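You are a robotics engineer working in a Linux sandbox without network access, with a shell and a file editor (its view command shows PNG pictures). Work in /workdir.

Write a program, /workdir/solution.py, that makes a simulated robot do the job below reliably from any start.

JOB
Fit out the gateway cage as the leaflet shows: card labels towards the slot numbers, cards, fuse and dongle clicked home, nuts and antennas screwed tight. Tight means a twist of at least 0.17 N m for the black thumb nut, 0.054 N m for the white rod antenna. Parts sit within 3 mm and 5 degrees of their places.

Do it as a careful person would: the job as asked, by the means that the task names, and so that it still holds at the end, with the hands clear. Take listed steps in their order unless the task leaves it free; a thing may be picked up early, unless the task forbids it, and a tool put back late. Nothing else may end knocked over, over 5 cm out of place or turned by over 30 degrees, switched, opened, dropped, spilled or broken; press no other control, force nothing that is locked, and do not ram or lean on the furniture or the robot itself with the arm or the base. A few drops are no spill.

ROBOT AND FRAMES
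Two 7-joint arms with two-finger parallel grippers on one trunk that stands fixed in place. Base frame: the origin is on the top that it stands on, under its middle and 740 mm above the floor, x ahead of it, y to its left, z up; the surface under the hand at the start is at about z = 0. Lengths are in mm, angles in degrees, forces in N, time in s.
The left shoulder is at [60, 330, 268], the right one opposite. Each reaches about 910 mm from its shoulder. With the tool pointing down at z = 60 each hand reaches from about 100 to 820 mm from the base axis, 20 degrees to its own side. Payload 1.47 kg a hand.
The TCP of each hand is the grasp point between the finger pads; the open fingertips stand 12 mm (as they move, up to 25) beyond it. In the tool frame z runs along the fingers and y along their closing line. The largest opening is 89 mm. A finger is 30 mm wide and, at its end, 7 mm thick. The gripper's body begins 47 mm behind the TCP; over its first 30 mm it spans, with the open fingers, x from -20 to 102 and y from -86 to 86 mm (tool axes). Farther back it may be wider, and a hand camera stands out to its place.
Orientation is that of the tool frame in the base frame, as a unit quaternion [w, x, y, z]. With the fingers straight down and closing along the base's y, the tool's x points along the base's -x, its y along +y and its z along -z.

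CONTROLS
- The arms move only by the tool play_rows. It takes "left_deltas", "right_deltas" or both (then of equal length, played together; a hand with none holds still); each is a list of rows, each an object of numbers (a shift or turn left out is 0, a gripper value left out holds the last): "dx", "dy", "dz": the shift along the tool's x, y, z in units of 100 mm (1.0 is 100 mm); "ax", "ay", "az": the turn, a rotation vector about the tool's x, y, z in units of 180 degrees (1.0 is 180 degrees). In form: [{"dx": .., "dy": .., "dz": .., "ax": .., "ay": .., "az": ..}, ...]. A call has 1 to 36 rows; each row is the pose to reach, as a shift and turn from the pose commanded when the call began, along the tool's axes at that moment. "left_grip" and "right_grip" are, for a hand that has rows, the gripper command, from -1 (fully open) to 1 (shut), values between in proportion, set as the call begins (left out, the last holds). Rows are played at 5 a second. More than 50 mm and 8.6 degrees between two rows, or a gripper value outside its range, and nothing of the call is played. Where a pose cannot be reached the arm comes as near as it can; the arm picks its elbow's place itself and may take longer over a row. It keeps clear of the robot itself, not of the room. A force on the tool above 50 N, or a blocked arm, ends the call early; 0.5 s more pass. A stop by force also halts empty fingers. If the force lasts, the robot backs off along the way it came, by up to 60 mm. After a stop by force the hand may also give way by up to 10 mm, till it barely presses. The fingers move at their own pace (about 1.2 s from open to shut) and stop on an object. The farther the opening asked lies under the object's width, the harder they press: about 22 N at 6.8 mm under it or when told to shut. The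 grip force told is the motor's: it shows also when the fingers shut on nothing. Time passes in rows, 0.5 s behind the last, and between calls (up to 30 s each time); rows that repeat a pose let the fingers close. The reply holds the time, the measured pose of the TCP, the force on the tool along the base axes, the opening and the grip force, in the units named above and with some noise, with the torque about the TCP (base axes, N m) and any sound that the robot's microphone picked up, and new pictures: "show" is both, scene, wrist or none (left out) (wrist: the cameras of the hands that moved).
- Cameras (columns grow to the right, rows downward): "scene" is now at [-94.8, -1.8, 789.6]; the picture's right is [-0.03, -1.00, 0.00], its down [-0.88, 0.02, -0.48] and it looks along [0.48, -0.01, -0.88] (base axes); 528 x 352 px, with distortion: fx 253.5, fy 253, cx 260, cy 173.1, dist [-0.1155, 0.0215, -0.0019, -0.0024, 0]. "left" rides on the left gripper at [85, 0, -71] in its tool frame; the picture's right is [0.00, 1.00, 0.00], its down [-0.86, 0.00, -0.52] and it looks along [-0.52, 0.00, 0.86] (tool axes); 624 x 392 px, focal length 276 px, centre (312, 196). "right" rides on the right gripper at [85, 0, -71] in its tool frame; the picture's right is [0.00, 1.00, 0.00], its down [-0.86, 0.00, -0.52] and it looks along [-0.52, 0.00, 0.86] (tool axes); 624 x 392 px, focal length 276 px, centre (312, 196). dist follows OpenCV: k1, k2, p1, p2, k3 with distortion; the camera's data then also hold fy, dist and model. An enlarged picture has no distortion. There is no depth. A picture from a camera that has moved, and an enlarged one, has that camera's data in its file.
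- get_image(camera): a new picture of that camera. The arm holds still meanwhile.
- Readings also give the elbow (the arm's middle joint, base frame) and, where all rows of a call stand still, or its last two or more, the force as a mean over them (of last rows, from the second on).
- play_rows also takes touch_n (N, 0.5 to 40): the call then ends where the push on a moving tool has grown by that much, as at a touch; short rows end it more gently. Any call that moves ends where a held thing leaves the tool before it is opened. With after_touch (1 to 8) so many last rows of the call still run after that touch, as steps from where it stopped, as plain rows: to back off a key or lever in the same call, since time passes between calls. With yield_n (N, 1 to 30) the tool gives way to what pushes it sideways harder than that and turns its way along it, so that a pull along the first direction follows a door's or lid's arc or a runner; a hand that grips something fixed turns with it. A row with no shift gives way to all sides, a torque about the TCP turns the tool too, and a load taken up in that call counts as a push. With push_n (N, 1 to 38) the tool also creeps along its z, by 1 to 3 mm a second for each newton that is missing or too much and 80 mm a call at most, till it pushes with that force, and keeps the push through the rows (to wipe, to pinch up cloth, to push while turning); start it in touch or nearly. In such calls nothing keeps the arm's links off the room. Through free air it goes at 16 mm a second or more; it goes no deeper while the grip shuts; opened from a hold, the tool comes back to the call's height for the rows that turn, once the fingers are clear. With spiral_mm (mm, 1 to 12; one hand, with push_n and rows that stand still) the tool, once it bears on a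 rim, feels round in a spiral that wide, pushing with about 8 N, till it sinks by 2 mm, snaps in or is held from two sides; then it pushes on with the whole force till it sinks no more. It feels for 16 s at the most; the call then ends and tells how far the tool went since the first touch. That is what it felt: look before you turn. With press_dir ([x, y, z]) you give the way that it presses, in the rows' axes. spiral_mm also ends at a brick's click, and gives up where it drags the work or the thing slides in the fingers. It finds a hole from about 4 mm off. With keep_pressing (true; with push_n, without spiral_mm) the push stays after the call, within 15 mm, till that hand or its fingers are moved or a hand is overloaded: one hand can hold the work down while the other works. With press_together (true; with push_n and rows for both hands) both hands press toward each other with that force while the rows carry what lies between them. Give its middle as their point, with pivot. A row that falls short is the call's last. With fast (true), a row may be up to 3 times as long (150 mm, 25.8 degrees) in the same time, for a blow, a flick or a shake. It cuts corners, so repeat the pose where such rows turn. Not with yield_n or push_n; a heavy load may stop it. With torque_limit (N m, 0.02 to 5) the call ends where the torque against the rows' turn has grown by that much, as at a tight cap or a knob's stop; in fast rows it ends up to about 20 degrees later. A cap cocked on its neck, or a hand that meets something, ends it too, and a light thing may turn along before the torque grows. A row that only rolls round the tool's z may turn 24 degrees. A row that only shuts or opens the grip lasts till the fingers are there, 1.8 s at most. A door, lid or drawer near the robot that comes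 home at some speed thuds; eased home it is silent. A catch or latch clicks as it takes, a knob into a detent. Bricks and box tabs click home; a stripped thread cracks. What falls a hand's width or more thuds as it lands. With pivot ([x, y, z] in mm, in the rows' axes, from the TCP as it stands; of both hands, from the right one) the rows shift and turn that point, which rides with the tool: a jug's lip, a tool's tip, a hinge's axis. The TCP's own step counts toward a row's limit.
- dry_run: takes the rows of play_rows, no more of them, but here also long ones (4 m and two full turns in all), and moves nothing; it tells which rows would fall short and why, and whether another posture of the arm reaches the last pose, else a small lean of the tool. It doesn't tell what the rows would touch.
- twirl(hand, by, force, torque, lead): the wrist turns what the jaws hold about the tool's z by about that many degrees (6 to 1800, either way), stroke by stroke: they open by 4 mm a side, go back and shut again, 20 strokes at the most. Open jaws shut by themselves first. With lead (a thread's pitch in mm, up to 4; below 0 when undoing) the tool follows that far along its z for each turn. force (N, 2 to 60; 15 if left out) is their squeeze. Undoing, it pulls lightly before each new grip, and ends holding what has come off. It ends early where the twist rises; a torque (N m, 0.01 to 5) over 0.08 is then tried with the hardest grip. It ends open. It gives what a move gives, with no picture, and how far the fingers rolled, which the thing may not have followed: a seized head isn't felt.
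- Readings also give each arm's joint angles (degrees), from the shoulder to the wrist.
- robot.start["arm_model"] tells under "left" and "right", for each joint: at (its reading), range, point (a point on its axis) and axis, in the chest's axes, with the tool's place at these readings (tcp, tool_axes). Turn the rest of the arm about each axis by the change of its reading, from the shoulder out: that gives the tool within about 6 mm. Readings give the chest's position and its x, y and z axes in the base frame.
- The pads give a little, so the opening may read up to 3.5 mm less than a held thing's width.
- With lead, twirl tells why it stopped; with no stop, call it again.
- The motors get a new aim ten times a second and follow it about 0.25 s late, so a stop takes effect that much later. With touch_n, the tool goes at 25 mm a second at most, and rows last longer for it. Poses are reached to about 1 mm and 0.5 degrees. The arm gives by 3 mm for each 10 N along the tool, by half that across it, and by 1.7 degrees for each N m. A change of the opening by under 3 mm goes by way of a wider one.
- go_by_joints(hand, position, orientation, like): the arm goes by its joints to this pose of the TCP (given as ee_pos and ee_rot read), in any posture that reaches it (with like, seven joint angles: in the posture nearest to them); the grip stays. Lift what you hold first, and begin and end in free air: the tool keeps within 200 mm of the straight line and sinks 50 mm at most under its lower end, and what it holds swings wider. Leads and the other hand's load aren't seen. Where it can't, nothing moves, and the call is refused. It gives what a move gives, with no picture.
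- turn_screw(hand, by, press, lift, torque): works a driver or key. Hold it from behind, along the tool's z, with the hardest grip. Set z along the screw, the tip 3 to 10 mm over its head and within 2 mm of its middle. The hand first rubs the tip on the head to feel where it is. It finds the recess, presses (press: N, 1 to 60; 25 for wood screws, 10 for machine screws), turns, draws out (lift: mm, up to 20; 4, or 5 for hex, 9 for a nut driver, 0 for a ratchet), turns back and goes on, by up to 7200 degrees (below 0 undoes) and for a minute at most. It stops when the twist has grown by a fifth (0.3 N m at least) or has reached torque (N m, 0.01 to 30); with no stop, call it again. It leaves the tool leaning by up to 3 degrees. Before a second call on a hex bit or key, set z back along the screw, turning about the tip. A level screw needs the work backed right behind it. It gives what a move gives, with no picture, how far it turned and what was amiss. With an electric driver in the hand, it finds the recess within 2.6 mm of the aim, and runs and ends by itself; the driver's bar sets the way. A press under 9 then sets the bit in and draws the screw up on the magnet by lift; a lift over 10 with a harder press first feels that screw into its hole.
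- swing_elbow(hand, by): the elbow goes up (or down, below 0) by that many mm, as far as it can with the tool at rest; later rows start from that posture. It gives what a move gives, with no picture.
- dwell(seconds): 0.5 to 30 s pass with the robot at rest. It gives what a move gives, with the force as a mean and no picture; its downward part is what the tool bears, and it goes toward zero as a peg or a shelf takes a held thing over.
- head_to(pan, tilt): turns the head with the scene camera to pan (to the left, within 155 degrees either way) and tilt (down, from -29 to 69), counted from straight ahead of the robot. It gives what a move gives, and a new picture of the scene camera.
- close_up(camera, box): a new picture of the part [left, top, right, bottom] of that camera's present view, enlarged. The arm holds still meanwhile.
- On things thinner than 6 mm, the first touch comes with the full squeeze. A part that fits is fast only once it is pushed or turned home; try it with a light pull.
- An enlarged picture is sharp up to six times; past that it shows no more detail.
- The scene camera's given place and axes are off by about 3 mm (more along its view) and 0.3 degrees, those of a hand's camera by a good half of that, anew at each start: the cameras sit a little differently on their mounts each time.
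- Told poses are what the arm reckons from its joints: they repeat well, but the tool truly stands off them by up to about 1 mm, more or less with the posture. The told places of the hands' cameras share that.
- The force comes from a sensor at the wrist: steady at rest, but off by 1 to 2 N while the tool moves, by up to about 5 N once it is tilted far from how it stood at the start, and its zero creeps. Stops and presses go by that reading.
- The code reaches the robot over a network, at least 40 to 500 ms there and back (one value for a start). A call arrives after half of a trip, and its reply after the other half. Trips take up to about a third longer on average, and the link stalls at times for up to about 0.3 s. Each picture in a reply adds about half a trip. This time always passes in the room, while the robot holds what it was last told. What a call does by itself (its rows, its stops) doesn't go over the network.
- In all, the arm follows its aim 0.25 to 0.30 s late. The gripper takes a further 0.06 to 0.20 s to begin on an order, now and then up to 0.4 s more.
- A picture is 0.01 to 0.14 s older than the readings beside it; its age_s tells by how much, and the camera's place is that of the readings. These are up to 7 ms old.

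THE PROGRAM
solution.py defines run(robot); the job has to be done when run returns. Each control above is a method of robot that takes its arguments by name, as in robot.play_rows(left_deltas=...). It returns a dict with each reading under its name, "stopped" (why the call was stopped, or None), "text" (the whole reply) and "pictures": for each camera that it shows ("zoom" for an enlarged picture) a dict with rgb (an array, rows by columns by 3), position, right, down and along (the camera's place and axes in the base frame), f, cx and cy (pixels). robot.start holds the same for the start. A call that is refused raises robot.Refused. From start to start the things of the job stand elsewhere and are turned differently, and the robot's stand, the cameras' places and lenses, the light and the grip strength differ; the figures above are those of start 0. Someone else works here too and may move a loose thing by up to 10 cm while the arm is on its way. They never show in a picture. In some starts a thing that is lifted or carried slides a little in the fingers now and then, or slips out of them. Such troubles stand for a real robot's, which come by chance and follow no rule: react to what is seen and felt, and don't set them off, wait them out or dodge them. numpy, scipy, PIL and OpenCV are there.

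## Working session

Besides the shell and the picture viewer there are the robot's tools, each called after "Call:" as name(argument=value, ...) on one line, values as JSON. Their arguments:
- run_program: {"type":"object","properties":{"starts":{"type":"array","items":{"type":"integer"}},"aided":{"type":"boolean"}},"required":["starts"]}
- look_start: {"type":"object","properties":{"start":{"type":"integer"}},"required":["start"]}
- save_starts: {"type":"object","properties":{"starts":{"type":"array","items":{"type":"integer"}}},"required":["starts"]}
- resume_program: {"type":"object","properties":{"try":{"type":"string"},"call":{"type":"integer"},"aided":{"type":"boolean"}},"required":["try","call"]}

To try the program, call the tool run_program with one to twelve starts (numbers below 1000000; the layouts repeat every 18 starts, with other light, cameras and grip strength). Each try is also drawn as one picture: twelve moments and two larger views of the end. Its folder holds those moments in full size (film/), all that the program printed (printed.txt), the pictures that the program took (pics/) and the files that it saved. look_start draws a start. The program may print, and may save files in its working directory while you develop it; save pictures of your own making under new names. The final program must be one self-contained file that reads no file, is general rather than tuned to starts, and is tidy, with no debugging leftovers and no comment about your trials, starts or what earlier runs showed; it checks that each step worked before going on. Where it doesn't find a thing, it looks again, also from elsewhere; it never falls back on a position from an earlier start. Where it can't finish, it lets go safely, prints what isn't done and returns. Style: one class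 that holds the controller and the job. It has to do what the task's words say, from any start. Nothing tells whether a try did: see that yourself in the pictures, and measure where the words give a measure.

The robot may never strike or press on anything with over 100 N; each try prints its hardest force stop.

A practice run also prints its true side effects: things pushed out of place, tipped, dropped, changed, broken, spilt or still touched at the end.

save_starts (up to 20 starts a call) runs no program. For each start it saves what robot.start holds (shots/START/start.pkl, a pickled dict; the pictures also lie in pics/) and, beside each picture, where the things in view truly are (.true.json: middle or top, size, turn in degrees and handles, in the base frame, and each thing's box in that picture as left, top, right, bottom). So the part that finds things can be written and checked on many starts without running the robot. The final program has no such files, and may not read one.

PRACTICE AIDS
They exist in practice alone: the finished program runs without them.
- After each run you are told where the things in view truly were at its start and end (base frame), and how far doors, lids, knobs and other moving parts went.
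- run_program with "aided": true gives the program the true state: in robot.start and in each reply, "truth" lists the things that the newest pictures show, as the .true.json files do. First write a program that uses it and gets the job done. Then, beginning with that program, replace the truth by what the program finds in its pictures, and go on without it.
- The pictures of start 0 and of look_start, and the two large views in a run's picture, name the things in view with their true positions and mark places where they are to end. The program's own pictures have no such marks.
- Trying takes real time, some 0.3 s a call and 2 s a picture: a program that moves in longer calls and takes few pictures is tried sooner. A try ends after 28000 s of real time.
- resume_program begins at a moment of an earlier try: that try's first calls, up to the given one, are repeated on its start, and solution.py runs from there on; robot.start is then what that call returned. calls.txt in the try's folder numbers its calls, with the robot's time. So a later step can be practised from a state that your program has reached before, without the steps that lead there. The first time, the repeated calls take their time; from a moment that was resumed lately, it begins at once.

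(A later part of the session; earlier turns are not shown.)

```bash
cd /workdir && cat src/10_class.py src/40_handling.py
```

```text
# ---------------------------------------------------------------- the job

PLATES = CAGE_TOP + 2.4
STANDOFF = 35.0             # from where the fingers go straight in to a grasp
HANDOVER, REGRASP = 35, 200  # what a handover, and putting down to grasp anew, cost beside a posture's strain
SURE = 0.5                  # the merit of a fit that needs no closer look
FAIR, FAIR_IF_SMALL = 0.33, 0.44  # merits that count as found in a close look
HEAVIEST = 2.0              # N; a card that pulls harder on the hand is caught on something
ATTEMPTS = 11


class CageFitter:
    def __init__(self, robot):
        self.robot, self.state, self.random = robot, dict(robot.start), np.random.default_rng(0)
        self.arms, self.held, self.things = {}, dict.fromkeys(HANDS), []
        for hand in HANDS:
            arm = robot.start["arm_model"][hand]
            sign = np.sign(arm["axis"][0][Z])
            self.arms[hand] = Record(shoulder=np.add(arm["point"][0], robot.start["chest position"]),
                                     limits=np.array(arm["range"]), signs=np.array([sign, 1] * 3 + [sign]),
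                                     camera_error=np.eye(4), gains=None)
        self.room, self.table, self.cage_moved = None, None, False
        self.cage = self.add("cage")
        self.trays = [self.add("tray") for _ in range(2)]
        self.steps = self.leaflet_steps()

    def add(self, kind, seat=None, name=None):
        """Adds a thing to look for; seat is its place in the cage's frame."""
        self.things.append(Record(kind=kind, name=name or kind, shape=SHAPES[kind], seat=seat, pose=None,
                                  entry=ENTRY.get(kind, CAGE_DEPTH), facing=0.0, tries=0, failed=[],
                                  clicked=False, fitted=False))
        return self.things[-1]

    def leaflet_steps(self):
        cards = ((2, "green"), (1, "red"), (4, "black"), (3, "yellow"), (7, "orange"), (6, "blue"), (5, "green"))
        slots = dict(enumerate(SLOTS, 1))
        return [self.add("fan", shift(-77, 0, CAGE_TOP)), self.add("filter", shift(-97, 0, CAGE_TOP)),
                *[self.add(f"{colour} card", shift(slots[n], 0, CAGE_TOP), f"{colour} card of slot {n}") for n, colour in cards],
                self.add("lock bar", shift(0, STUDS[0][Y], PLATES + 0.3)),
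                *[self.add("nut", shift(*stud, PLATES + 8.7), f"nut {n}") for n, stud in enumerate(STUDS, 1)],
                self.add("fuse", shift(slots[1], SOCKET_Y, PLATES)), self.add("dongle", shift(slots[4], SOCKET_Y, PLATES)),
                *[self.add("antenna", shift(slots[n], SOCKET_Y, CAGE_TOP + 5.5), f"antenna of slot {n}") for n in (3, 7)]]

    def say(self, text):
        print(f"{self.state['time']:6.0f} s  {text}")

    # ------------------------------------------------------------ choosing grasps

    def seat_of(self, thing):
        return self.cage.pose @ thing.seat

    def fitting_cost(self, hand, thing, grasps, widths):
        """How awkward it is to set a thing into its seat with each grasp; infinite where it can't be done."""
        tools = self.seat_of(thing) @ like_turns(thing.kind, 45)[:, None] @ grasps
        others = self.surroundings(thing)
        room = np.array([gap(hands_at(turned, widths, 7), others, 4) for turned in tools])
        cost = np.where(room > 0.8, 3 * (4 - room), np.inf)
        free = tools[room > 0.8]
        cost[room > 0.8] += self.postures(hand, np.array([free, shift(z=110) @ free]))[1].max(0).min(-1)
        return cost.min(0)

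    def final_costs(self, hand, thing):
        """The same for all the grasps that a thing has."""
        grasps = grasps_of(thing.kind)
        cost, index = grasps.final.copy(), np.flatnonzero(np.isfinite(grasps.final))
        cost[index] += self.fitting_cost(hand, thing, grasps.poses[index], grasps.width[index])
        return np.resize(cost, len(grasps.poses))

    def pick_options(self, thing):
        """Ways to grasp a thing with either hand, best first by the cost of all that has to follow."""
        grasps, others, found = grasps_of(thing.kind), self.surroundings(thing), []
        finals = {hand: self.final_costs(hand, thing) for hand in HANDS}
        tools = thing.pose @ grasps.poses
        cost = grasps.cost + 0.008 * slant(tools) ** 2
        for failed in thing.failed:
            cost += 40 * np.exp(-np.add(*apart(failed, tools)) / 20)
        least = cost + np.minimum(np.minimum(*finals.values()), HANDOVER + 15)
        order = np.flatnonzero(slant(tools) < 62)
        order = order[np.argsort(least[order])]
        stroke = turn(Z, np.arange(0, 151 if thing.kind in TIGHT and self.in_line(thing) else 1, 25))
        load = joined([hand_boxes(16), *moved(stroke[1:] @ shift(z=20), grown(hand_boxes(16)[-5:], [3, 3, 25]))])
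        for first in range(0, len(order), 600):
            index = order[first:first + 600]
            if found and found[0].cost < least[index[0]] + 20:
                break
            spares = np.array([14, 6])
            room = np.array([gap(hands_at(tools[index], grasps.width[index], spare, 25), others, 5) for spare in spares])
            cramped = np.where(room > 0.7, (5 - room) ** 2 + 14 - spares[:, None], np.inf)
            free = np.isfinite(cramped.min(0))
            index, spare, cramped = index[free], spares[cramped.argmin(0)[free]], cramped.min(0)[free]
            before = tools[index] @ shift(z=-STANDOFF)
            chains = np.stack([shift(z=np.maximum(CRUISE + 35 - before[:, Z, 3], 25)) @ before, tools[index],
                               shift(z=max(CRUISE - foot(thing.shape, thing.pose), 50)) @ tools[index]], 1)
            chains = np.hstack([chains, tools[index, None] @ stroke[2::2]])
            for hand in HANDS if len(index) else ():
                onward = finals[hand][index]
                if not self.in_line(thing):
                    passing = passing_costs(grasps, index[onward > HANDOVER], finals[OTHER[hand]])[index]
                    onward = np.minimum(onward, np.minimum(HANDOVER + passing, REGRASP))
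                for option in itertools.islice(self.options(hand, chains, cost[index] + cramped + onward, load), 40):
                    option.grasp = one_grasp(grasps, index[option.index], spare[option.index])
                    found.append(option)
            found.sort(key=lambda option: option.cost)
        return found

    def second_grasps(self, giver):
        """The best grasps, each from another direction, that a held thing leaves free for the other hand to fit it with."""
        held = self.held[giver]
        grasps = grasps_of(held.thing.kind)
        cost = grasps.cost + self.final_costs(OTHER[giver], held.thing)
        index = np.flatnonzero(np.isfinite(cost))
        cost[index] += sharing_costs(grasps, index, inv(held.mount), held.width)
        index = np.argsort(cost)[:np.isfinite(cost).sum()]
        firsts = np.unique(grasps.poses[index, :3, :3].round(1) + 0.0, axis=0, return_index=True)[1]
        return [Record(**vars(one_grasp(grasps, k, 10)), cost=cost[k]) for k in index[np.sort(firsts)][:8]]

    def meetings(self, giver):
        """Yields postures in which both hands can be at the held thing, low over a clear part of the table."""
        taker, held, grasps = OTHER[giver], self.held[giver], self.second_grasps(giver)
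        fixed = joined([self.surroundings(), CLUTTER])
        spots = np.array([shift(x, y, z) for x in (220, 290, 360, 430) for y in range(-200, 201, 100) for z in (190, 250)])
        over_cage = 120 - gap(moved(spots, boxes((-1, 1, -1, 1, -300, 0))), moved(self.cage.pose, CAGE.solid), 120)
        aims = np.array([turn(Z, heading + (-90 if giver == "left" else 90)) @ turn(Y, 90 + dip) @ turn(Z, roll)
                         for heading in (-35, 0, 35) for dip in (25, 45, 65) for roll in range(0, 360, 30)])
        tools = (spots[:, None] @ aims).reshape(-1, 4, 4)
        cost = self.postures(giver, tools)[1].min(-1) + np.repeat(0.2 * over_cage + 0.1 * spots[:, Z, 3], len(aims))
        cost[lowest_point(moved(tools, self.load_boxes(giver))) < CRUISE - 8] = np.inf
        index = np.argsort(cost)[:1000]
        takes = (tools[index] @ held.mount)[:, None] @ np.array([grasp.pose for grasp in grasps]).reshape(-1, 4, 4)
        cost = cost[index, None] + self.postures(taker, takes)[1].min(-1) + [grasp.cost for grasp in grasps]
        for flat in np.argsort(cost, axis=None)[:min(np.isfinite(cost).sum(), 300)]:
            i, k = np.unravel_index(flat, cost.shape)
            give, take = tools[index[i]], takes[i, k]
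            giving = next(self.options(giver, np.array([[give, give @ shift(z=-60)]])), None)
            if giving:
                around = joined([fixed, self.arm_boxes(giver, giving.joints[0])[0]])
                chain = np.array([[take @ shift(z=-50), take]])
                taking = next(self.options(taker, chain, 0, hand_boxes(grasps[k].opening), around), None)
                if taking:
                    yield giving, taking, grasps[k]

    def ready_to_fit(self, hand):
        held = self.held[hand]
        grasp = inv(held.mount)
        return (slant(grasp) < (20 if held.thing.kind in TIGHT else 52)
                and self.fitting_cost(hand, held.thing, (grasp @ shift(z=-0.8))[None], held.width)[0] < np.inf)

    # ------------------------------------------------------------ picking up, handing over, putting down

    def grasp(self, thing, views):
        """Takes hold of a thing where the views show it; gives the hand, or None if there is no way to it."""
        for option in self.pick_options(thing)[:80:8]:
            hand, grasp = option.hand, option.grasp
            self.park(OTHER[hand])
            self.grip(hand, grasp.opening)
            if self.travel(hand, option.joints[0]):
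                thing.failed.append(thing.pose @ grasp.pose)
                self.insist(self.glide(hand, thing.pose @ grasp.pose @ shift(z=-STANDOFF), pace=10, touch_n=8))
                self.last_look(hand, thing, views)
                self.seize(hand, thing, grasp)
                thing.failed.pop()
                return hand
        return None

    def last_look(self, hand, thing, views):
        """Makes sure, from just before a grasp, that the thing is still where the views showed it."""
        view, before = self.view_thing(hand, thing, any_colour=True), thing.pose
        thing.pose = self.judge(thing, views + [view], (3, 3, 3, 3, 3, 3), (2, 1, 0.5)).pose
        result = self.judge(thing, [view], (0.5, 0.5, 0.5, 0.5, 0.5, 0.5), (1, 0.5, 0.3))
        if result.total > 30 and result.score < 0.3 or max(apart(before, result.pose)) > 15:
            raise RuntimeError(f"the {thing.name} has moved")
        thing.pose = result.pose

    def seize(self, hand, thing, grasp):
        goal = thing.pose @ grasp.pose
        self.insist(self.glide(hand, goal @ shift(z=8 - STANDOFF), touch_n=8))
        idle = self.force(hand)[Z]
        stopped = self.glide(hand, goal, pace=3, touch_n=5)["stopped"]
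        if max(apart(self.tool(hand), goal)) > 3:
            self.draw_back(hand, STANDOFF)
            raise RuntimeError(f"the fingers didn't get round the {thing.name}")
        if stopped:
            self.draw_back(hand, 1)
        elif apart(self.tool(hand), goal)[0] > 0.5:
            self.glide(hand, goal)
        self.grip(hand, 0)
        if not max(grasp.width - 4, EMPTY) < self.opening(hand) < max(grasp.width + 2.5, 7):
            self.grip(hand, grasp.opening)
            self.draw_back(hand, STANDOFF)
            raise RuntimeError(f"the fingers missed the {thing.name}")
        error = untwist(inv(self.tool(hand)) @ goal) * [1, 0, 1, 0, 1, 0]
        self.held[hand] = Record(thing=thing, mount=twist(error) @ inv(grasp.settled), width=grasp.width, idle=idle)

    def draw_back(self, hand, distance):
        self.glide(hand, self.tool(hand) @ shift(z=-distance), pace=10)

    def let_go(self, hand, back):
        """Opens the fingers a little and draws them back along themselves."""
        held, self.held[hand] = self.held[hand], None
        held.thing.pose = self.tool(hand) @ held.mount
        self.grip(hand, held.width + 8)
        self.draw_back(hand, back)

    def lift(self, hand):
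        """Lifts what a hand has grasped, unless it is a standing card that proves to be wedged."""
        held, start = self.held[hand], self.tool(hand)
        thing = held.thing
        self.glide(hand, shift(z=10) @ start, pace=4, rest=3, touch_n=10)
        if held.idle - self.force(hand)[Z] > HEAVIEST and "card" in thing.kind and thing.pose[Z, Z] > 0.9:
            self.glide(hand, start, pace=3, touch_n=8)
            self.let_go(hand, STANDOFF)
            self.pry_loose(hand, thing)
            raise RuntimeError(f"the {thing.name} was wedged and has to be grasped anew")
        self.insist(self.glide(hand, shift(z=40) @ start, pace=4, touch_n=20))
        self.rise(hand)
        self.check_hold(hand)

    def pry_loose(self, hand, thing):
        """Frees a card from a tray's rim by tilting it to its free side under a light pull, and lays it down."""
        tray = min(self.trays, key=lambda tray: np.inf if tray.pose is None else apart(tray.pose, thing.pose)[0])
        room = gap(moved(thing.pose @ shift(8 * np.array(SIDES), 0, 8), thing.shape.solid), self.surroundings(thing))
        edge = thing.pose @ shift(z=-CAGE_DEPTH)
        step, utmost = edge @ turn(Y, SIDES[room.argmax()] * np.array([2, 28])) @ inv(edge)
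        across = shift(z=5) @ turn(Z, [90, -90]) @ turn(X, 180) @ shift(z=-fingertip(HANDLE_WIDTH))
        self.rise(hand)
        option = self.take_up(self.options(hand, np.array([shift(z=60), np.eye(4), utmost]) @ thing.pose @ across[:, None]))
        if not (option and tray.pose is not None and self.hold_tray_down(tray, option)):
            raise RuntimeError(f"there is no way to free the {thing.name}")
        pose = across[option.index]
        self.seize(hand, thing, Record(pose=pose, settled=pose, width=HANDLE_WIDTH, opening=self.opening(hand)))
        for _ in range(14):
            self.glide(hand, step @ self.tool(hand), pace=1, push_n=6, press_dir=self.tool(hand)[Z, :3].tolist())
            loose = foot(thing.shape, self.tool(hand) @ self.held[hand].mount) > edge[Z, 3] + 12
            if loose or norm(self.force(hand)) > 33:
                break
        if not loose:
            self.glide(hand, option.poses[1], pace=3)
            self.let_go(hand, STANDOFF)
        self.draw_back(OTHER[hand], 150)
        self.free_hands()
        self.inspect(tray)

    def hold_tray_down(self, tray, work):
        """Presses the idle hand's fingertips on a tray, near the other one's work; tells whether it did."""
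        hand = OTHER[work.hand]
        spots = tray.pose @ shift(*np.mgrid[-100:101:20, -105:106:15], 16).reshape(-1, 1, 4, 4)
        tools = np.vstack(spots @ [turn(Z, heading) @ turn(Y, 180 - tilt) @ turn(Z, roll) @ shift(z=-fingertip(0))
                                   for heading in range(0, 360, 45) for tilt in (8, 20) for roll in (0, 90, 270)])
        busy = joined(part for joints in work.joints for part in self.arm_boxes(work.hand, joints))
        others = joined([self.surroundings(), busy])
        tools = tools[np.concatenate([gap(hands_at(some, 0, 0, 50), others, 5) for some in np.array_split(tools, 12)]) > 3]
        cost = 0.5 * norm(tools[:, :2, 3] - work.poses[1, :2, 3]) + slant(tools)
        self.grip(hand, 0)
        option = self.take_up(self.options(hand, np.stack([tools @ shift(z=-150), tools], 1), cost,
                                           obstacles=joined([others, CLUTTER]), most=20000))
        if option:
            self.insist(self.glide(hand, option.poses[1], pace=10, touch_n=6))
            self.glide(hand, shift(z=-15) @ option.poses[1], pace=2, touch_n=4)
            self.play(hand, np.zeros((4, 6)), push_n=33, keep_pressing=True)
        return bool(option)

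    def check_hold(self, hand):
        """Sees how a thing now sits in the fingers, in which it may have slid downhill and swung."""
        held = self.held[hand]
        thing = held.thing
        thing.pose = self.tool(hand) @ held.mount
        held.view = self.view_thing(hand, thing, 8, any_colour=True)
        tool, others = self.tool(hand), self.surroundings(part="opaque")
        proof = evidence(thing.shape, [held.view])
        downhill = shift(z=fingertip(held.width) - 8) @ turn(Y, np.degrees(np.arctan2(-tool[Z, X], -tool[Z, Z])))

        def attempt(slide, across, scales):
            mount = downhill @ slide @ inv(downhill) @ held.mount
            return fit(thing.shape, tool @ mount, proof, others, (across, 0.3, 2, 0.7, 5, 2), scales, 1500, inv(mount) @ downhill)

        best = attempt(np.eye(4), 0.05 if thing.kind in SMALL else 1, (1.5, 0.7, 0.3, 0.2))
        if best.score < 0.7:
            slides = [shift(z=z) @ turn(Y, angle) for z in (0, 5, 10) for angle in (0, -8, 8, -18, 18, -30, 30)]
            best = max([best] + [attempt(slide, 0.5, (4, 2, 1, 0.5, 0.2)) for slide in slides],
                       key=lambda result: result.score + 0.08 * (result is best))
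        if best.score < 0.4:
            raise RuntimeError(f"the {thing.name} isn't in the fingers as it should be")
        thing.pose = self.right_way_round(thing, best.pose, proof, others)
        held.mount = inv(tool) @ thing.pose

    def hand_over(self, giver):
        """Passes a thing to the other hand, in a grasp to fit it with; gives that hand."""
        taker, thing = OTHER[giver], self.held[giver].thing
        for giving, taking, grasp in itertools.islice(self.meetings(giver), 0, 20, 5):
            if self.travel(giver, giving.joints[0]):
                self.grip(taker, grasp.opening)
                if self.travel(taker, taking.joints[0]):
                    break
        else:
            raise RuntimeError(f"the {thing.name} has to be grasped anew")
        self.check_hold(giver)
        self.insist(self.glide(taker, thing.pose @ grasp.pose @ shift(z=-STANDOFF), touch_n=8))
        self.last_look(taker, thing, [self.held[giver].view])
        self.seize(taker, thing, grasp)
        self.let_go(giver, 60)
        self.park(giver)
        self.check_hold(taker)
        return taker

    def put_down(self, hand):
        """Sets the held thing down on a clear part of the table, in the way of resting that is nearest to hand."""
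        held = self.held[hand]
        shape, load, others = held.thing.shape, self.load_boxes(hand), self.surroundings()[1:]
        leans = np.vstack([turn(Y, side * tilt) @ like_turns(held.thing.kind)
                           for tilt, _ in rests(held.thing.kind)[0] for side in SIDES]) @ inv(held.mount)
        lean = leans[slant(leans).argmin()]
        lean = twist([0, 0, 0, *unit(np.cross(lean[:3, Z], [0, 0, -1])) * np.radians(max(slant(lean) - 35, 0))]) @ lean
        lean = shift(*-placed(lean @ held.mount, shape.centre[None])[0, :2], -lowest_point(moved(lean, load))) @ lean
        low, high = self.table
        x, y, yaw = (values.ravel() for values in np.meshgrid(
            np.arange(low[X] + 140, high[X] - 200, 25), np.arange(low[Y] + 290, high[Y] - 290, 25), range(0, 360, 90)))
        tools = shift(x, y) @ turn(Z, yaw) @ lean
        room = gap(moved(tools, load), others, 60)
        tools, room = tools[room > 8], room[room > 8]
        self.park(OTHER[hand])
        option = self.take_up(self.options(hand, np.stack([shift(z=CRUISE) @ tools, tools], 1), 2 * (60 - room)))
        if not option:
            raise RuntimeError(f"there is no place to put the {held.thing.name} down")
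        self.set_down(hand)

    def set_down(self, hand):
        """Lowers the held thing till it touches, and lets go of it."""
        on_table = shift(z=-lowest_point(moved(self.tool(hand), self.load_boxes(hand)))) @ self.tool(hand)
        if not self.glide(hand, shift(z=10) @ on_table, pace=6, touch_n=5)["stopped"]:
            self.glide(hand, shift(z=-15) @ on_table, pace=1.5, touch_n=3)
        self.let_go(hand, STANDOFF)
        self.rise(hand)

    def move_aside(self, thing):
        hand = self.grasp(thing, self.locate(thing))
        if hand:
            self.lift(hand)
            self.put_down(hand)
        return bool(hand)

    def neighbours(self, thing, lift):
        """The loose parts with how near they come to a thing that is lifted that much, the nearest first."""
        body = moved(shift(z=lift) @ thing.pose, thing.shape.opaque)[None]
        return sorted(((gap(body, moved(other.pose, other.shape.opaque))[0], other) for other in self.steps
                       if other.pose is not None and other is not thing), key=lambda pair: pair[0])
```

```bash
cd /workdir && cat src/50_fitting.py src/30_looking.py
```

```text
    # ------------------------------------------------------------ fitting the parts

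    def nearest_seat(self, thing):
        """A thing's seat, turned the way that is nearest to how the thing now stands."""
        seat = self.seat_of(thing)
        if thing.kind in ROUND:
            local = levelled(inv(seat) @ thing.pose)
            return seat @ shift(*-local[:2, 3]) @ local
        seats = seat @ like_turns(thing.kind)
        return seats[apart(thing.pose, seats)[1].argmin()]

    def in_line(self, thing):
        """Whether a thing is already on its way into its seat."""
        error = untwist(inv(self.nearest_seat(thing)) @ thing.pose)
        return norm(error[:2]) < 3 and np.degrees(norm(error[3:])) < 5 and -4 < error[Z] < thing.entry - 1

    def height(self, hand):
        """How high the held thing stands over its seat."""
        held = self.held[hand]
        return (inv(self.seat_of(held.thing)) @ self.tool(hand) @ held.mount)[Z, 3]

    def tool_for(self, hand, height):
        """The tool's pose that holds the thing at a height over its seat."""
        held = self.held[hand]
        held.thing.pose = self.tool(hand) @ held.mount
        return self.nearest_seat(held.thing) @ shift(z=height) @ inv(held.mount)

    def lower(self, hand, height, **options):
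        """Takes the held thing straight to a height over its seat."""
        return self.glide(hand, shift(z=height - self.height(hand)) @ self.tool(hand), **options)

    def press(self, hand, force, **options):
        """Presses straight down."""
        return self.play(hand, np.zeros((4, 6)), push_n=force, press_dir=(-self.tool(hand)[Z, :3]).tolist(), **options)

    def sight_cage(self, hand):
        """Sees anew, past the held thing, where the cage stands."""
        view, held = self.view_thing(hand, self.cage), self.held[hand]
        view.blockers = joined([view.blockers, moved(self.tool(hand) @ held.mount, grown(held.thing.shape.solid, 1))])
        result = self.judge(self.cage, [view], (3, 3, 0.2, 0.05, 0.05, 3), (2, 1, 0.5, 0.25))
        self.cage_moved = result.score < 0.35
        if self.cage_moved:
            raise RuntimeError("the cage isn't where it was")
        self.cage.pose = levelled(result.pose)

    def carry_over(self, hand):
        """Carries the held thing to high over its seat."""
        held = self.held[hand]
        tools = self.seat_of(held.thing) @ like_turns(held.thing.kind) @ inv(held.mount)
        room = gap(hands_at(tools, held.width, 8), self.surroundings(), 4)
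        tools, room = tools[room > 0], room[room > 0]
        lift = np.maximum(CRUISE - lowest_point(moved(tools, self.load_boxes(hand))), held.thing.entry + 20)
        self.park(OTHER[hand])
        self.rise(hand)
        if not self.take_up(self.options(hand, np.stack([shift(z=lift) @ tools, tools], 1), 10 * (4 - room))):
            raise RuntimeError(f"there is no way to the seat of the {held.thing.name}")

    def line_up(self, hand):
        """Brings the held thing to just over its seat, by sight."""
        entry = self.held[hand].thing.entry
        self.carry_over(hand)
        for _ in range(5):
            self.check_hold(hand)
            self.sight_cage(hand)
            goal = self.tool_for(hand, entry + 4)
            distance, angle = apart(self.tool(hand), goal)
            if angle > 20:
                self.carry_over(hand)
            elif max(distance, angle) > 1.5:
                self.insist(self.glide(hand, goal, pace=8, touch_n=6))
            else:
                self.settle(hand, goal)
                return
        raise RuntimeError(f"the {self.held[hand].thing.name} couldn't be lined up")

    def enter(self, hand):
        """Lowers the held thing into its guides, or onto its stud, feeling for the way if it meets a rim."""
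        thing = self.held[hand].thing
        thing.clicked = False
        self.lower(hand, thing.entry - 9, pace=1.5, touch_n=4)
        if self.height(hand) > thing.entry - (7 if thing.entry > 20 else 3):
            self.press(hand, 8, spiral_mm=3.5)
        if self.height(hand) > thing.entry - (7 if thing.entry > 20 else 1):
            raise RuntimeError(f"the {thing.name} didn't find its way in")

    def push_home(self, hand):
        """Presses the held thing into its seat, harder each time till it has clicked and lies on it."""
        thing = self.held[hand].thing
        self.lower(hand, 0, pace=4, touch_n=7)
        for force in (6, 12, 17, 22, 26, 30, 36):
            self.press(hand, force)
            home = self.height(hand) < 2 and (thing.kind in UNLATCHED or thing.clicked and force > 15)
            if home:
                break
        self.press(hand, 1)
        if not (home or thing.clicked):
            raise RuntimeError(f"the {thing.name} didn't go home")
        self.let_go(hand, 25)

    def screw_tight(self, hand):
        """Runs the thing that stands on its thread down, and turns it tight."""
        held = self.held[hand]
        thing = held.thing
        self.press(hand, 3)
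        self.held[hand] = None
        for _ in range(6):
            seated = self.call("twirl", hand=hand, by=1800, lead=PITCH[thing.kind], torque=1.4 * TIGHT[thing.kind])["stopped"]
            thing.pose = self.tool(hand) @ held.mount
            tight = seated and self.last_turn(hand, 1.5 * TIGHT[thing.kind]) > 1.15 * TIGHT[thing.kind]
            self.grip(hand, held.width + 8)
            if tight:
                break
        self.draw_back(hand, 25)
        if not tight:
            raise RuntimeError(f"the {thing.name} didn't come tight")

    def last_turn(self, hand, enough):
        """Takes a new grip and turns on in small steps till the twist is steadily enough; gives that twist."""
        self.glide(hand, self.tool(hand) @ turn(Z, -45))
        idle, twists = self.state[hand + "_torque"][Z], [0.0] * 5
        self.grip(hand, 0)
        while np.median(twists[-5:]) < enough and len(twists) < 22:
            twists.append(self.glide(hand, self.tool(hand) @ turn(Z, 3), rest=2)[hand + "_torque"][Z] - idle)
        return np.median(twists[-5:])

    def confirm(self, hand, thing):
        """Sees that a thing sits in its place; from then on it is part of the cage."""
        self.rise(hand)
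        view = self.view_thing(hand, thing, 25)
        thing.pose = seat = self.nearest_seat(thing)
        result = self.judge(thing, [view], (1, 1, 3, 1, 1, 1), (2, 1, 0.5, 0.3))
        distance, angle = apart(seat, result.pose)
        if result.score < 0.3 or distance > 2.5 or angle > 4:
            raise RuntimeError(f"the {thing.name} doesn't sit in its place")
        self.cage.shape = combined(self.cage.shape, thing.shape, inv(self.cage.pose) @ seat)
        thing.pose, thing.fitted = None, True

    def pick_up(self, thing):
        """Finds and grasps a thing, clearing other parts out of its way; gives the hand."""
        views = self.locate(thing)
        for room, other in self.neighbours(thing, 6):
            if room < 0 and middle_of(other)[Z] > middle_of(thing)[Z] and self.move_aside(other):
                views = self.locate(thing)
        hand = self.grasp(thing, views)
        if not hand:
            any(self.move_aside(other) for room, other in self.neighbours(thing, 0) if room < 25)
            raise RuntimeError(f"there was no way to grasp the {thing.name}")
        return hand

    def fit_part(self, thing):
        thing.tries += 1
        if self.cage_moved or thing.tries % 4 == 0:
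            self.search_table()
        hand = self.pick_up(thing)
        if not self.in_line(thing):
            self.lift(hand)
            if not self.ready_to_fit(hand):
                hand = self.hand_over(hand)
            self.line_up(hand)
            self.enter(hand)
            if thing.kind in TIGHT:
                self.press(hand, 2)
                self.let_go(hand, 25)
                self.rise(hand)
                hand = self.pick_up(thing)
                if not self.in_line(thing):
                    raise RuntimeError(f"the {thing.name} didn't stay on its thread")
        if thing.kind in TIGHT:
            self.screw_tight(hand)
        else:
            self.push_home(hand)
        self.confirm(hand, thing)

    def free_hands(self):
        """After a mishap: lifts both hands and puts down what they hold, at the worst right where it is."""
        for unload in (self.put_down, self.put_down, self.set_down):
            for hand in sorted(HANDS, key=lambda hand: self.held[hand] is not None):
                try:
                    if unload != self.set_down:
                        self.rise(hand)
                    if self.held[hand]:
                        unload(hand)
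                except (RuntimeError, self.robot.Refused) as trouble:
                    self.say(trouble)

    def persist(self, action, *arguments):
        """Tries an action till it goes through; tells whether it did."""
        for _ in range(ATTEMPTS):
            try:
                action(*arguments)
                return True
            except (RuntimeError, self.robot.Refused) as trouble:
                self.say(trouble)
                self.free_hands()
        return False

    def work(self):
        if self.persist(self.take_stock):
            for thing in self.steps:
                if not (thing.fitted or self.persist(self.fit_part, thing)):
                    break
                self.say(f"the {thing.name} is fitted")
        for hand in HANDS:
            self.persist(self.park, hand)
        missing = [thing.name for thing in self.steps if not thing.fitted]
        self.say("not done: " + ", ".join(missing) if missing else "the cage is fitted out")


def run(robot):
    CageFitter(robot).work()

    # ------------------------------------------------------------ looking

    def size_up_room(self):
        """Finds the table's edges, which have walls and a shelf beside them, and the leaflet."""
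        pictures = [straightened(self.call("head_to", pan=pan, tilt=58)["pictures"]["scene"]) for pan in (40, 0, -40)]
        self.table = low, high = table_corners(pictures)
        self.room = joined([boxes((-900, 1200, -1500, 1500, -50, 0), (high[X], 1200, -1500, 1500, 0, 1500),
                                  (-900, 1200, high[Y] - 5, 1500, 0, 1500), (low[X] + 200, 1200, -1500, low[Y] - 35, 0, 1500)),
                            grown(moved(leaflet_pose(pictures, low, high), LEAFLET.solid), 8),
                            grown(joined([MAST] + [moved(shift(*arm.shoulder), COLUMN) for arm in self.arms.values()]), 3)])

    def snap(self, hand, points=None, margin=10.0):
        """A picture from a hand's camera, enlarged round the points if there are any."""
        if points is None:
            picture = self.call("get_image", camera=hand)["pictures"][hand]
        else:
            self.call("dwell", seconds=0.5)
            whole = self.robot.start["pictures"][hand]
            size = np.array(whole["rgb"].shape[1::-1])
            local = placed(inv(self.tool(hand) @ HAND_CAMERA), points)
            scale = whole["f"] / np.maximum(local[:, Z:], 30)
            uv = [whole["cx"], whole["cy"]] + scale * local[:, :2]
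            low, high = np.clip((uv - margin * scale).min(0), 0, size), np.clip((uv + margin * scale).max(0), 0, size)
            half = size / 2 * np.clip(((high - low) / size).max(), 0.2, 0.98)
            middle = np.clip((low + high) / 2, half, size - half)
            box = np.round([middle - half, middle + half]).astype(int).ravel().tolist()
            picture = self.call("close_up", camera=hand, box=box)["pictures"]["zoom"]
        blockers = joined([moved(self.tool(hand), grown(finger_boxes(self.opening(hand)), 0.7)),
                           *self.arm_boxes(OTHER[hand])])
        return Record(hand=hand, picture=picture, blockers=blockers)

    def view_of(self, shot):
        arm = self.arms[shot.hand]
        if arm.gains is None:
            arm.gains = white_balance([shot.picture, self.robot.start["pictures"][shot.hand]])
        return make_view(shot.picture, camera_pose(shot.picture) @ arm.camera_error, arm.gains, shot.blockers)

    def view_thing(self, hand, thing, margin=10.0, any_colour=False):
        """An enlarged view of a thing; close to the hand its edges may count whatever shade and sheen make of them."""
        view = self.view_of(self.snap(hand, placed(thing.pose, thing.shape.edges.point), margin))
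        view.edge_colours |= any_colour * (2 ** len(COLOURS) - 1)
        return view

    def aim_camera(self, target, eyes, penalty, worst=150.0):
        """Brings a camera to the best of the eye points, facing the target; gives its hand, or None."""
        cameras = shift(*eyes.T)
        cameras[:, :3, :3] = Rotation.from_rotvec(np.pi * unit(unit(target - eyes) + [1e-6, 0, 1])).as_matrix()
        rolls = np.array([turn(Z, roll) @ turn(X, -pitch) for roll in range(0, 360, 30) for pitch in (3, 14)])
        chains = (cameras[:, None] @ rolls @ inv(HAND_CAMERA)).reshape(-1, 1, 4, 4)
        for hand in HANDS[::1 if target[Y] > 0 else -1]:
            options = self.options(hand, chains, np.repeat(penalty, len(rolls)))
            options = list(itertools.islice(itertools.takewhile(lambda option: option.cost < worst, options), 17))
            if options:
                self.park(OTHER[hand])
                if self.take_up(options):
                    return hand
        return None

    def survey(self, low, high):
        """Pictures from above of a part of the table."""
        xs, ys = (np.linspace(low[k], high[k], int((high[k] - low[k]) / 175) + 2) for k in (X, Y))
        offsets = np.array([(x, y, 340) for x in (-170, -85, 0, 85) for y in (-100, 0, 100)], float)
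        shots = []
        for row, y in enumerate(ys):
            for x in xs[::1 if row % 2 else -1]:
                target = np.array([x, y, 0])
                hand = self.aim_camera(target, target + offsets, 0.25 * norm(offsets[:, :2]), 75)
                if hand:
                    shots.append(self.snap(hand))
        return shots

    def close_views(self, thing, count):
        """Enlarged views of a thing from directions that differ and show much of it."""
        middle, views = middle_of(thing), []
        tilt, heading, distance = (values.ravel() for values in np.meshgrid(
            (10, 24, 36), range(0, 360, 30), np.array([245, 295]) + max(thing.shape.radius - 80, 0)))
        directions = (turn(Z, heading) @ turn(Y, tilt))[:, :3, Z]
        eyes = middle + distance[:, None] * directions
        points = placed(thing.pose, self.random.permutation(thing.shape.edges.point)[:80])
        others = self.surroundings(thing, part="opaque")
        penalty = np.array([70 * hidden(eye, points, others).mean() for eye in eyes]) + 15 * (tilt < 20) + 0.1 * distance - 24
        penalty += self.random.uniform(0, 12, len(eyes))
        for _ in range(count):
            hand = self.aim_camera(middle, eyes, penalty)
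            if hand:
                views.append(self.view_thing(hand, thing, 14))
                penalty += 120 * np.maximum(directions @ unit(views[-1].eye - middle) - 0.7, 0)
        return views

    def right_way_round(self, thing, pose, proof, others):
        """The pose of a card or a tray, or its half turn, by all that was seen of it so far."""
        if thing.kind.endswith(("card", "tray")):
            thing.facing += np.subtract(*[telltales(thing, turned, proof, others) for turned in pose @ turn(Z, [0, 180])])
            pose, thing.facing = pose @ turn(Z, 180 * (thing.facing < 0)), min(abs(thing.facing), 20)
        return pose

    def judge(self, thing, views, slack, scales):
        """Fits a thing to views from where it is thought to be; a small one that fits badly may have tumbled."""
        shape, others = thing.shape, self.surroundings(thing, part="opaque")
        proof = evidence(shape, views, middle_of(thing), shape.radius + 12)
        best = fit(shape, thing.pose, proof, others, slack, scales, 1500)
        if thing.kind in SMALL and scales[0] > 2 and best.score < 0.7:
            tumbles = twist(np.pad(Rotation.random(60, self.random).as_rotvec(), ((0, 0), (3, 0))))
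            best = max([best] + [fit(shape, pose, proof, others, (8, 8, 8, 20, 20, 20), scales, 400)
                                 for pose in best.pose @ shift(*shape.centre) @ tumbles @ shift(*-shape.centre)],
                       key=lambda result: merit(shape, result, views, others) + 0.05 * (result is best))
        best.merit = merit(shape, best, views, others)
        best.pose = self.right_way_round(thing, best.pose, proof, others)
        return best

    def inspect(self, thing):
        """Looks closely where a thing is thought to be; corrects its pose and gives the views, if it is there."""
        views = self.close_views(thing, 2)
        result = self.judge(thing, views, loose_slack(thing.kind), (5, 2.5, 1.2, 0.6, 0.3))
        if result.merit < (FAIR_IF_SMALL if thing.kind in SMALL else FAIR) or foot(thing.shape, result.pose) < -5:
            return None
        thing.pose = result.pose
        return views

    def pick_out(self, thing, volume, views):
        """Settles on the likeliest place of a thing in a survey, after a closer look where that is in doubt."""
        others, refuted = self.surroundings(thing), []
        twins = [placed(self.seat_of(twin) if twin.fitted else twin.pose, twin.shape.centre[None])[0] for twin in self.things
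                 if twin.kind == thing.kind and twin is not thing and (twin.fitted or twin.pose is not None)]

        def apart_from(places):
            return all(norm(middle_of(thing) - place) > 8 for place in places)

        for candidate in candidates(thing, volume, views, others):
            thing.pose, thing.facing = candidate.pose, 0.0
            if candidate.merit > 0.15 and len(refuted) < 4 and apart_from(refuted + twins):
                refuted.append(middle_of(thing))
                if thing.kind in LEVEL:
                    thing.pose = levelled(self.judge(thing, views, loose_slack(thing.kind), (2, 1)).pose)
                if thing.kind in LEVEL or candidate.merit > SURE or self.inspect(thing) and apart_from(twins):
                    return True
        thing.pose = None
        return False

    def volume_of(self, views, low, high):
        return look_volume(views, *np.clip([low, high], *self.table + [[15], [-15]]), self.surroundings(part="opaque"))

    def find_cage(self, views):
        known = self.cage.pose
        if not self.pick_out(self.cage, self.volume_of(views, *self.table), views):
            self.cage.pose = known
            raise RuntimeError("the cage isn't to be seen")
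        self.cage_moved = False

    def find_all(self, shots):
        """Finds anew, in a survey of the whole table, all things that show."""
        views = [self.view_of(shot) for shot in shots]
        loose = self.trays + sorted((thing for thing in self.steps if not thing.fitted),
                                    key=lambda thing: PLAINEST_FIRST.index(thing.kind))
        known = [thing.pose for thing in loose]
        for thing in loose:
            thing.pose = None
        self.find_cage(views)
        for _, group in itertools.groupby(zip(loose, known), lambda pair: pair[0].kind in SMALL):
            volume = self.volume_of(views, *self.table)
            for thing, pose in group:
                thing.pose = pose
                self.pick_out(thing, volume, views)

    def calibrate(self, hand):
        """Finds how a camera sits on its hand, from views of the cage as the wrist rolls."""
        over = shift(*self.cage.pose[:2, 3], 215) @ turn(Z, np.arange(0, 360, 30)) @ turn(X, 180)
        chains = np.vstack([shift(x, 0, z) @ over for x in (0, -40, 40) for z in (0, 40)])[:, None]
        sweep = boxes((-115, 115, -115, 115, -130, -60), (-60, 60, -60, 60, -60, 25))
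        self.park(OTHER[hand])
        for option in itertools.islice(self.options(hand, chains, np.repeat([0, 5, 5, 10, 5, 10], 12), sweep), 1):
            views = [self.view_thing(hand, self.cage) for roll in (-150, -90, -30, 30, 90, 150)
                     if self.travel(hand, np.append(option.joints[0][:6], roll))]
            self.arms[hand].camera_error, self.cage.pose = mount_error(
                CAGE, levelled(self.cage.pose), evidence(CAGE, views), boxes(), (5, 5, 0.5, 0.1, 0.1, 3))

    def take_stock(self):
        """Surveys the table, calibrates the cameras and finds all things that show."""
        self.size_up_room()
        for hand in HANDS:
            self.grip(hand, 0)
        shots = self.survey(*self.table + [[130, 170], [-130, -170]])
        for hand, arm in self.arms.items():
            arm.gains = white_balance([shot.picture for shot in shots if shot.hand == hand] + [self.robot.start["pictures"][hand]])
        self.find_cage([self.view_of(shot) for shot in shots])
        for hand in HANDS:
            self.calibrate(hand)
        self.find_all(shots)

    def search_table(self):
        self.find_all(self.survey(*self.table + [[110], [-110]] + self.random.uniform(-30, 30, (2, 2))))

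    def search_around(self, thing):
        """Searches the part of the table where a thing last was; tells whether it is there."""
        centre, thing.pose = middle_of(thing)[:2], None
        shots = self.survey(*np.clip([centre - 110, centre + 110], *self.table + [[110], [-110]]))
        views = [self.view_of(shot) for shot in shots]
        return self.pick_out(thing, self.volume_of(views, centre - 240, centre + 240), views)

    def locate(self, thing):
        """Close views of a thing: where it was, else around there, else anywhere on the table."""
        for last in (False, True):
            for twin in self.steps:
                if thing.pose is None and twin.kind == thing.kind:
                    thing.pose, twin.pose = twin.pose, None
            views = thing.pose is not None and (self.inspect(thing) or self.search_around(thing) and self.inspect(thing))
            if views:
                return views
            if not last:
                self.search_table()
        raise RuntimeError(f"the {thing.name} isn't to be seen")
```

```bash
cd /workdir && cat src/08_search.py && grep -n "def colour_match" -A32 src/07_views.py
```

```text
# ---------------------------------------------------------------- finding things

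CELL = 4.0
HEADINGS = 8
PLAINEST_FIRST = ("red card", "yellow card", "orange card", "green card", "fan", "blue card", "black card",
                  "lock bar", "filter", "dongle", "fuse", "antenna", "nut")
LEANING = [(15, 0), (30, 0), (45, 0)] + list(itertools.product((60, 71, 81, 91, 101, 112), range(-30, 31, 10)))


def rests(kind):
    """The tilts and rolls in which a thing rests on a flat surface, and those in which it may be propped."""
    if kind in LEVEL:
        return [(0, 0)], []
    if kind == "lock bar":
        return [(0, 0)], [(4, 0), (8, 0), (14, 0), (20, 0), (28, 0), (0, 90)]
    if kind == "nut":
        return [(0, 0), (48, 0), (90, 0), (180, 0)], [(20, 0), (130, 0)]
    if kind in ("fuse", "antenna", "dongle"):
        return [(0, 0), (90, 0)], [(12, 0), (75, 0), (105, 0), (0, 90)]
    return [(0, 0), (81 if "card" in kind else 90, 0)], LEANING


def look_volume(views, low, high, solid):
    """For each cell over the table, the share of the views that show there each colour, and edges of each heading."""
    origin = np.array([low[X], low[Y], -CELL])
    nx, ny = ((np.array(high) - low) / CELL).astype(int)
    counts = np.zeros((32, ny, nx, 16 + HEADINGS), np.uint8)
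    for view in views:
        lens = np.array([[view.f, 0, view.centre[0]], [0, view.f, view.centre[1]], [0, 0, 1]])
        lowest, edges = np.where(view.colours, lowest_seen(view, solid) - 6, np.inf), view.edges[:len(view.edges) // 2]
        edge_lowest = lowest[edges[:, 1].astype(int), edges[:, 0].astype(int)]
        rays = rotated(view.pose, np.column_stack([(edges[:, :2] - view.centre) / view.f, np.ones(len(edges))]))
        across = unit(np.cross(rays, edges[:, 3:1:-1] * [1, -1] @ view.pose[:3, :2].T)[:, :2])
        heading = np.floor(np.arctan2(across[:, Y], across[:, X]) * HEADINGS / np.pi).astype(int)
        channels = 16 + np.array([[heading], [heading + 1]]) % HEADINGS
        for level, layer in enumerate(counts):
            height = origin[Z] + CELL * level
            bits, shown = view.colours * (lowest < height), edge_lowest < height
            plane = (lens @ (inv(view.pose) @ shift(*origin) @ shift(z=CELL * level))[:3])[:, [X, Y, 3]] * [CELL, CELL, 1]
            warped = cv2.warpPerspective(bits, plane, (nx, ny), flags=cv2.INTER_NEAREST | cv2.WARP_INVERSE_MAP)
            layer[..., :16] += np.unpackbits(warped.view(np.uint8), bitorder="little").reshape(ny, nx, 16)
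            places = (view.eye - origin + rays[shown] * (height - view.eye[Z]) / rays[shown, Z:])[:, :2]
            cells = np.round([(places + side * across[shown]) / CELL for side in SIDES])
            cells = np.clip(cells, 0, [nx - 1, ny - 1]).astype(int)
            layer[cells[..., Y], cells[..., X], channels[..., shown]] += 1
    for layer in counts:
        layer[:] = np.minimum(layer / np.maximum(layer[..., UNHIDDEN, None], np.float32(2)), 1) * 255
        layer[[0, -1]] = layer[:, [0, -1]] = 0
    return Record(share=np.ascontiguousarray(np.moveaxis(counts, -1, 0)), origin=origin)


def stencil(thing, lean):
    """What a leaning model shows from above: colours within, none of them around it, and level edges."""
    shape = thing.shape
    eye, faces, pick = np.array([0, 0, 500.0]), shape.faces, np.random.default_rng(0).permutation
    points = placed(lean, faces.point)
    up = (rotated(lean, faces.normal)[:, Z] > 0.3) & ~hidden(eye, points, moved(lean, shape.opaque))
    index, rim, outward = outline(shape, lean, eye, boxes())
    rim, outward, along = placed(lean, rim), rotated(lean, outward), rotated(lean, shape.edges.along[index])
    clear = ~hidden(eye, 2 * (rim + 7 * outward) - eye, moved(lean, shape.solid))
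    inner, outer, lines = (pick(np.flatnonzero(mask))[:most] for mask, most in
                           ((up, 90), (clear, 40), (abs(along[:, Z]) < 0.6, 80)))
    weights = np.bincount(faces.colour[inner])[faces.colour[inner]] ** -0.6
    colour = COLOURS.index("red") if thing.kind == "cage" else np.bincount(faces.colour[up]).argmax()
    like = points[up & (faces.colour == colour)]
    anchor = like[np.argmin(norm(like - like.mean(0)))]
    return Record(point=np.vstack([points[inner], (rim + 7 * outward)[outer], rim[lines]]) - anchor,
                  colour=np.concatenate([faces.colour[inner], shape.edges.colour[index[outer]]]),
                  heading=np.degrees(np.arctan2(along[lines, X], -along[lines, Y])), anchor=anchor, key=colour,
                  weight=np.concatenate([0.6 * weights / weights.sum(), np.full(len(outer), -0.5 / len(outer)),
                                         np.full(len(lines), 1 / len(lines))]) / 255)


def hunches(thing, leans, volume, heights, support, count):
    """The poses, well apart and not under other things, in which a leaning thing suits the volume best."""
    shape, flat = thing.shape, volume.share.ravel()
    strides, cells, found = np.array(volume.share.strides), {}, []
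    for tilt, roll in leans:
        lean = turn(X, roll) @ turn(Y, tilt)
        marks = stencil(thing, lean)
        if marks.key not in cells:
            places = np.argwhere(volume.share[marks.key] > 60)[:, ::-1]
            cells[marks.key] = places[volume.origin[Z] + CELL * places[:, Z] > heights[places[:, Y], places[:, X]]]
        places = cells[marks.key]
        lowest = volume.origin[Z] + CELL * places[:, Z] - marks.anchor[Z] + foot(shape, lean)
        places = places[(lowest > -4) & (lowest < support[places[:, Y], places[:, X]])]
        starts, order = places @ strides[:0:-1], np.random.default_rng(0).permutation(len(marks.point))
        for yaw in np.linspace(0, 360, int(0.8 * norm(marks.point[:, :2]).max()) * bool(len(places)), endpoint=False):
            channels = np.append(marks.colour, 16 + np.round((marks.heading + yaw) * HEADINGS / 180) % HEADINGS)
            offsets = np.column_stack([np.round(rotated(turn(Z, yaw), marks.point) / CELL), channels]).astype(int) @ strides[::-1]
            best, scores = np.arange(len(starts)), 0
            for batch, keep in zip(np.split(order, [10, 40]), (1500, 150, 150)):
                scores = scores + marks.weight[batch] @ flat.take(offsets[batch, None] + starts[best], mode="clip")
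                kept = np.argpartition(-scores, min(keep, len(scores) - 1))[:keep]
                best, scores = best[kept], scores[kept]
            for _ in range(5):
                k = scores.argmax()
                found.append((scores[k], places[best[k]], yaw, marks.anchor, lean))
                scores[abs(places[best] - places[best[k]]).max(1) < 4] = 0
    found.sort(key=lambda hunch: -hunch[0])
    corners, chosen = shape.centre + 0.7 * shape.radius * np.vstack([np.eye(3), -np.eye(3)]), []
    for score, place, yaw, anchor, lean in found[:400]:
        pose = shift(*volume.origin + CELL * place) @ turn(Z, yaw) @ shift(*-anchor) @ lean
        here = placed(pose, corners[2::3] if thing.kind in ROUND else corners)
        fresh = all(max(norm(here[:, None] - there).min(1).max(), norm(here[-1] - there[-1])) > 6 for _, there in chosen)
        nearby = sum(norm(here.mean(0) - there.mean(0)) < 0.6 * shape.radius for _, there in chosen)
        if score > 0.3 and fresh and nearby < count / 3 and len(chosen) < count:
            chosen.append((pose, here))
    return [pose for pose, _ in chosen]


def skyline(volume, solid):
    """How high the boxes stand over each column of a volume."""
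    heights = np.full(volume.share.shape[2:], -9.0)
    signs = np.array(list(itertools.product(SIDES, repeat=3)))
    outlines = [box[:, 3] + (signs * box[:, 4]) @ box[:, :3].T for box in solid]
    for points in sorted(outlines, key=lambda points: points[:, Z].max()):
        hull = cv2.convexHull(np.round((points - volume.origin)[:, :2] / CELL).astype(np.int32))
        cv2.fillConvexPoly(heights, hull, points[:, Z].max())
    return heights


def foot(shape, pose):
    return placed(pose, shape.edges.point)[:, Z].min()


def loose_slack(kind):
    return (8, 8, 1, 0.3, 0.3, 8) if kind in LEVEL else (8, 8, 8, 10, 10, 10)


def candidates(thing, volume, views, others):
    """Fitted poses that a thing may have, the likeliest first; one that was lifted may lie on other things."""
    kind, shape, results, heights = thing.kind, thing.shape, [], skyline(volume, others)
    support = (3 if kind in LEVEL else 16) + thing.lifted * cv2.dilate(heights.clip(0), np.ones((21, 21)))
    stable, propped = rests(kind)
    poses = [hunch @ spin for leans, count in [([lean], 6) for lean in stable] + [(propped, 9)]
             for hunch in hunches(thing, leans, volume, heights, support, count)
             for spin in turn(Z, np.arange(0, 360, 90 if kind in LEVEL else 360))]
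    for pose in poses + [thing.pose] * (thing.pose is not None):
        middle = placed(pose, shape.centre[None])[0]
        near = sorted((view for view in views if project(view, middle)[2]),
                      key=lambda view: norm(view.eye - middle) + 150 * hidden(view.eye, middle, others))[:7]
        proof = evidence(shape, near, middle, shape.radius + 10)
        result = fit(shape, pose, proof, others, loose_slack(kind), (3, 1.5, 0.7), 300)
        tilt = np.degrees(np.arccos(np.clip(result.pose[Z, Z], -1, 1)))
        likely = 0.3 if foot(shape, result.pose) < -4 else 1 if min(abs(tilt - rest) for rest, _ in stable) < 5 else 0.8
        likely *= (result.total + 10) / (result.total + 40)
        results.append(Record(pose=result.pose, merit=likely * merit(shape, result, near, others)))
    return sorted(results, key=lambda result: -result.merit)


def merit(shape, result, views, others):
    """How well a fit is borne out by edges and colours, without being sunk into other things."""
    specks = moved(shift(*placed(result.pose, shape.faces.point[::3]).T), boxes((0,) * 6))
    buried = np.mean(gap(specks, others, 1) < 0)
    return (result.score * result.total / (result.total + 10) * np.clip(1.4 - 2.5 * buried, 0, 1)
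            * np.sqrt(colour_match(shape, result.pose, views, others)))


def telltales(thing, pose, proof, others):
    """How well the views bear out what is on one side only: a card's fittings and contacts, a tray's outer rack."""
    result = fit(thing.shape, pose, proof, others, (0.1,) * 6, (1.5 if thing.kind == "tray" else 0.5,), 6000)
    if not result.total:
        return 0.0
    (x, y, z), support = result.seen.point.T, result.match - 0.25
    sight = unit(placed(inv(pose), result.seen.camera[:, :3, 3]) - result.seen.point)
    raised = (y > 22) & (z > (10 if thing.kind == "tray" else np.where(sight[:, Z] > 0.3, 2.5, 4.5)))
    contacts = (abs(z + 62) < 0.5) & (abs(y) < 36) & (sight[:, X] > 0.3)
    return support[raised].sum() + 0.5 * support[contacts].sum()


def colour_match(shape, pose, views, others):
    """The share of a model's faces that have their colour in the views; small pieces count more, the first must show."""
    faces, hits, tries = shape.faces, np.zeros(len(COLOURS)), np.zeros(len(COLOURS))
    points, normals = placed(pose, faces.point), rotated(pose, faces.normal)
    middle = placed(pose, shape.centre[None])[0]
    lit = normals[:, Z] > np.where(np.isin(faces.colour, (WHITE, METAL)), 0.5, -0.1)
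    for view in views:
        uv, _, inside = project(view, points)
        index = np.flatnonzero(inside & lit & (dot(normals, unit(view.eye - points)) > 0.35))
        solid = joined([moved(pose, shape.opaque), in_the_way(view.eye, middle, shape.radius, others)])
        index = index[~hidden(view.eye, points[index], solid)]
        bits = view.colours[tuple(np.round(uv[index, ::-1]).astype(int).T)]
        np.add.at(hits, faces.colour[index], bits >> faces.colour[index] & 1)
        np.add.at(tries, faces.colour[index], bits >> UNHIDDEN)
    first = faces.colour[0]
    return min((hits / np.sqrt(tries + 1)).sum() / max(np.sqrt(tries).sum(), 1), 4 * (hits[first] + 2) / (tries[first] + 2))


def straightened(picture):
    """A picture of the head's camera without its lens's distortion."""
    lens, plain = (np.array([[picture["f"], 0, picture["cx"]], [0, fy, picture["cy"]], [0, 0, 1]])
                   for fy in (picture.get("fy", picture["f"]), picture["f"]))
    return {**picture, "rgb": cv2.undistort(picture["rgb"], lens, np.array(picture.get("dist", [0.0] * 5)), None, plain)}


def colours_at(picture, points):
    """A picture's colours where it shows the points, not a number for those outside it."""
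    local = placed(inv(camera_pose(picture)), points.reshape(-1, 3))
    uv = [picture["cx"], picture["cy"]] + picture["f"] * local[:, :2] / np.maximum(local[:, Z:], 1)
    colours = pixels_at(cv2.blur(picture["rgb"], (3, 3)), uv) + 3.0
    colours[((uv < 0) | (uv > picture["rgb"].shape[1::-1])).any(1)] = np.nan
    return colours.reshape(points.shape)


def table_corners(pictures):
    """The near right and the far left corner of the blue mat."""
    grid = np.stack(np.meshgrid(np.arange(-200, 1000, 4.0), np.arange(-1100, 1100, 4.0), [0.0]), -1)[:, :, 0]
    colours = np.array([colours_at(picture, grid) for picture in pictures])
    blueness = colours[..., 2] / colours[..., 0]
    usual = np.nanpercentile(blueness[:, norm(grid - [300, 0, 0]) < 350], 80)
    mat = cv2.morphologyEx((blueness > 0.87 * usual).any(0).astype(np.uint8), cv2.MORPH_OPEN, np.ones((7, 7)))
    _, patches, sizes, _ = cv2.connectedComponentsWithStats(cv2.dilate(mat, np.ones((25, 25))))
    points = grid[(patches == 1 + sizes[1:, cv2.CC_STAT_AREA].argmax()) & (mat > 0)]
    return np.percentile(points[:, :2], [0.1, 99.9], axis=0)


def leaflet_pose(pictures, low, high):
    """Where the leaflet leans at the back of the table, by the bright rim of its lower half."""
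    rim = np.array([(0, y, -1, 0) for y in np.linspace(-200, 200, 21)]
                   + [(x, 210 * side, 0, side) for x in np.linspace(10, 150, 10) for side in SIDES])
    pairs = np.pad([rim[:, :2] + away * rim[:, 2:] for away in (-6, 8)], ((0, 0), (0, 0), (0, 1)))
    x, y, yaw = np.meshgrid(high[X] - np.arange(150, 280, 5), np.arange(low[Y] + 200, high[Y] - 200, 6), np.arange(-8, 9, 2))
    poses = (shift(x, y) @ turn(Z, yaw) @ turn(Y, -LEAFLET_SLOPE)).reshape(-1, 1, 4, 4)
    contrast = 0
    for picture in pictures:
        red = colours_at(picture, placed(poses, pairs))[..., 0]
        contrast = contrast + np.nansum(np.clip(red[:, 0] - red[:, 1], -20, 60), 1)
    return poses[contrast.argmax(), 0]
```

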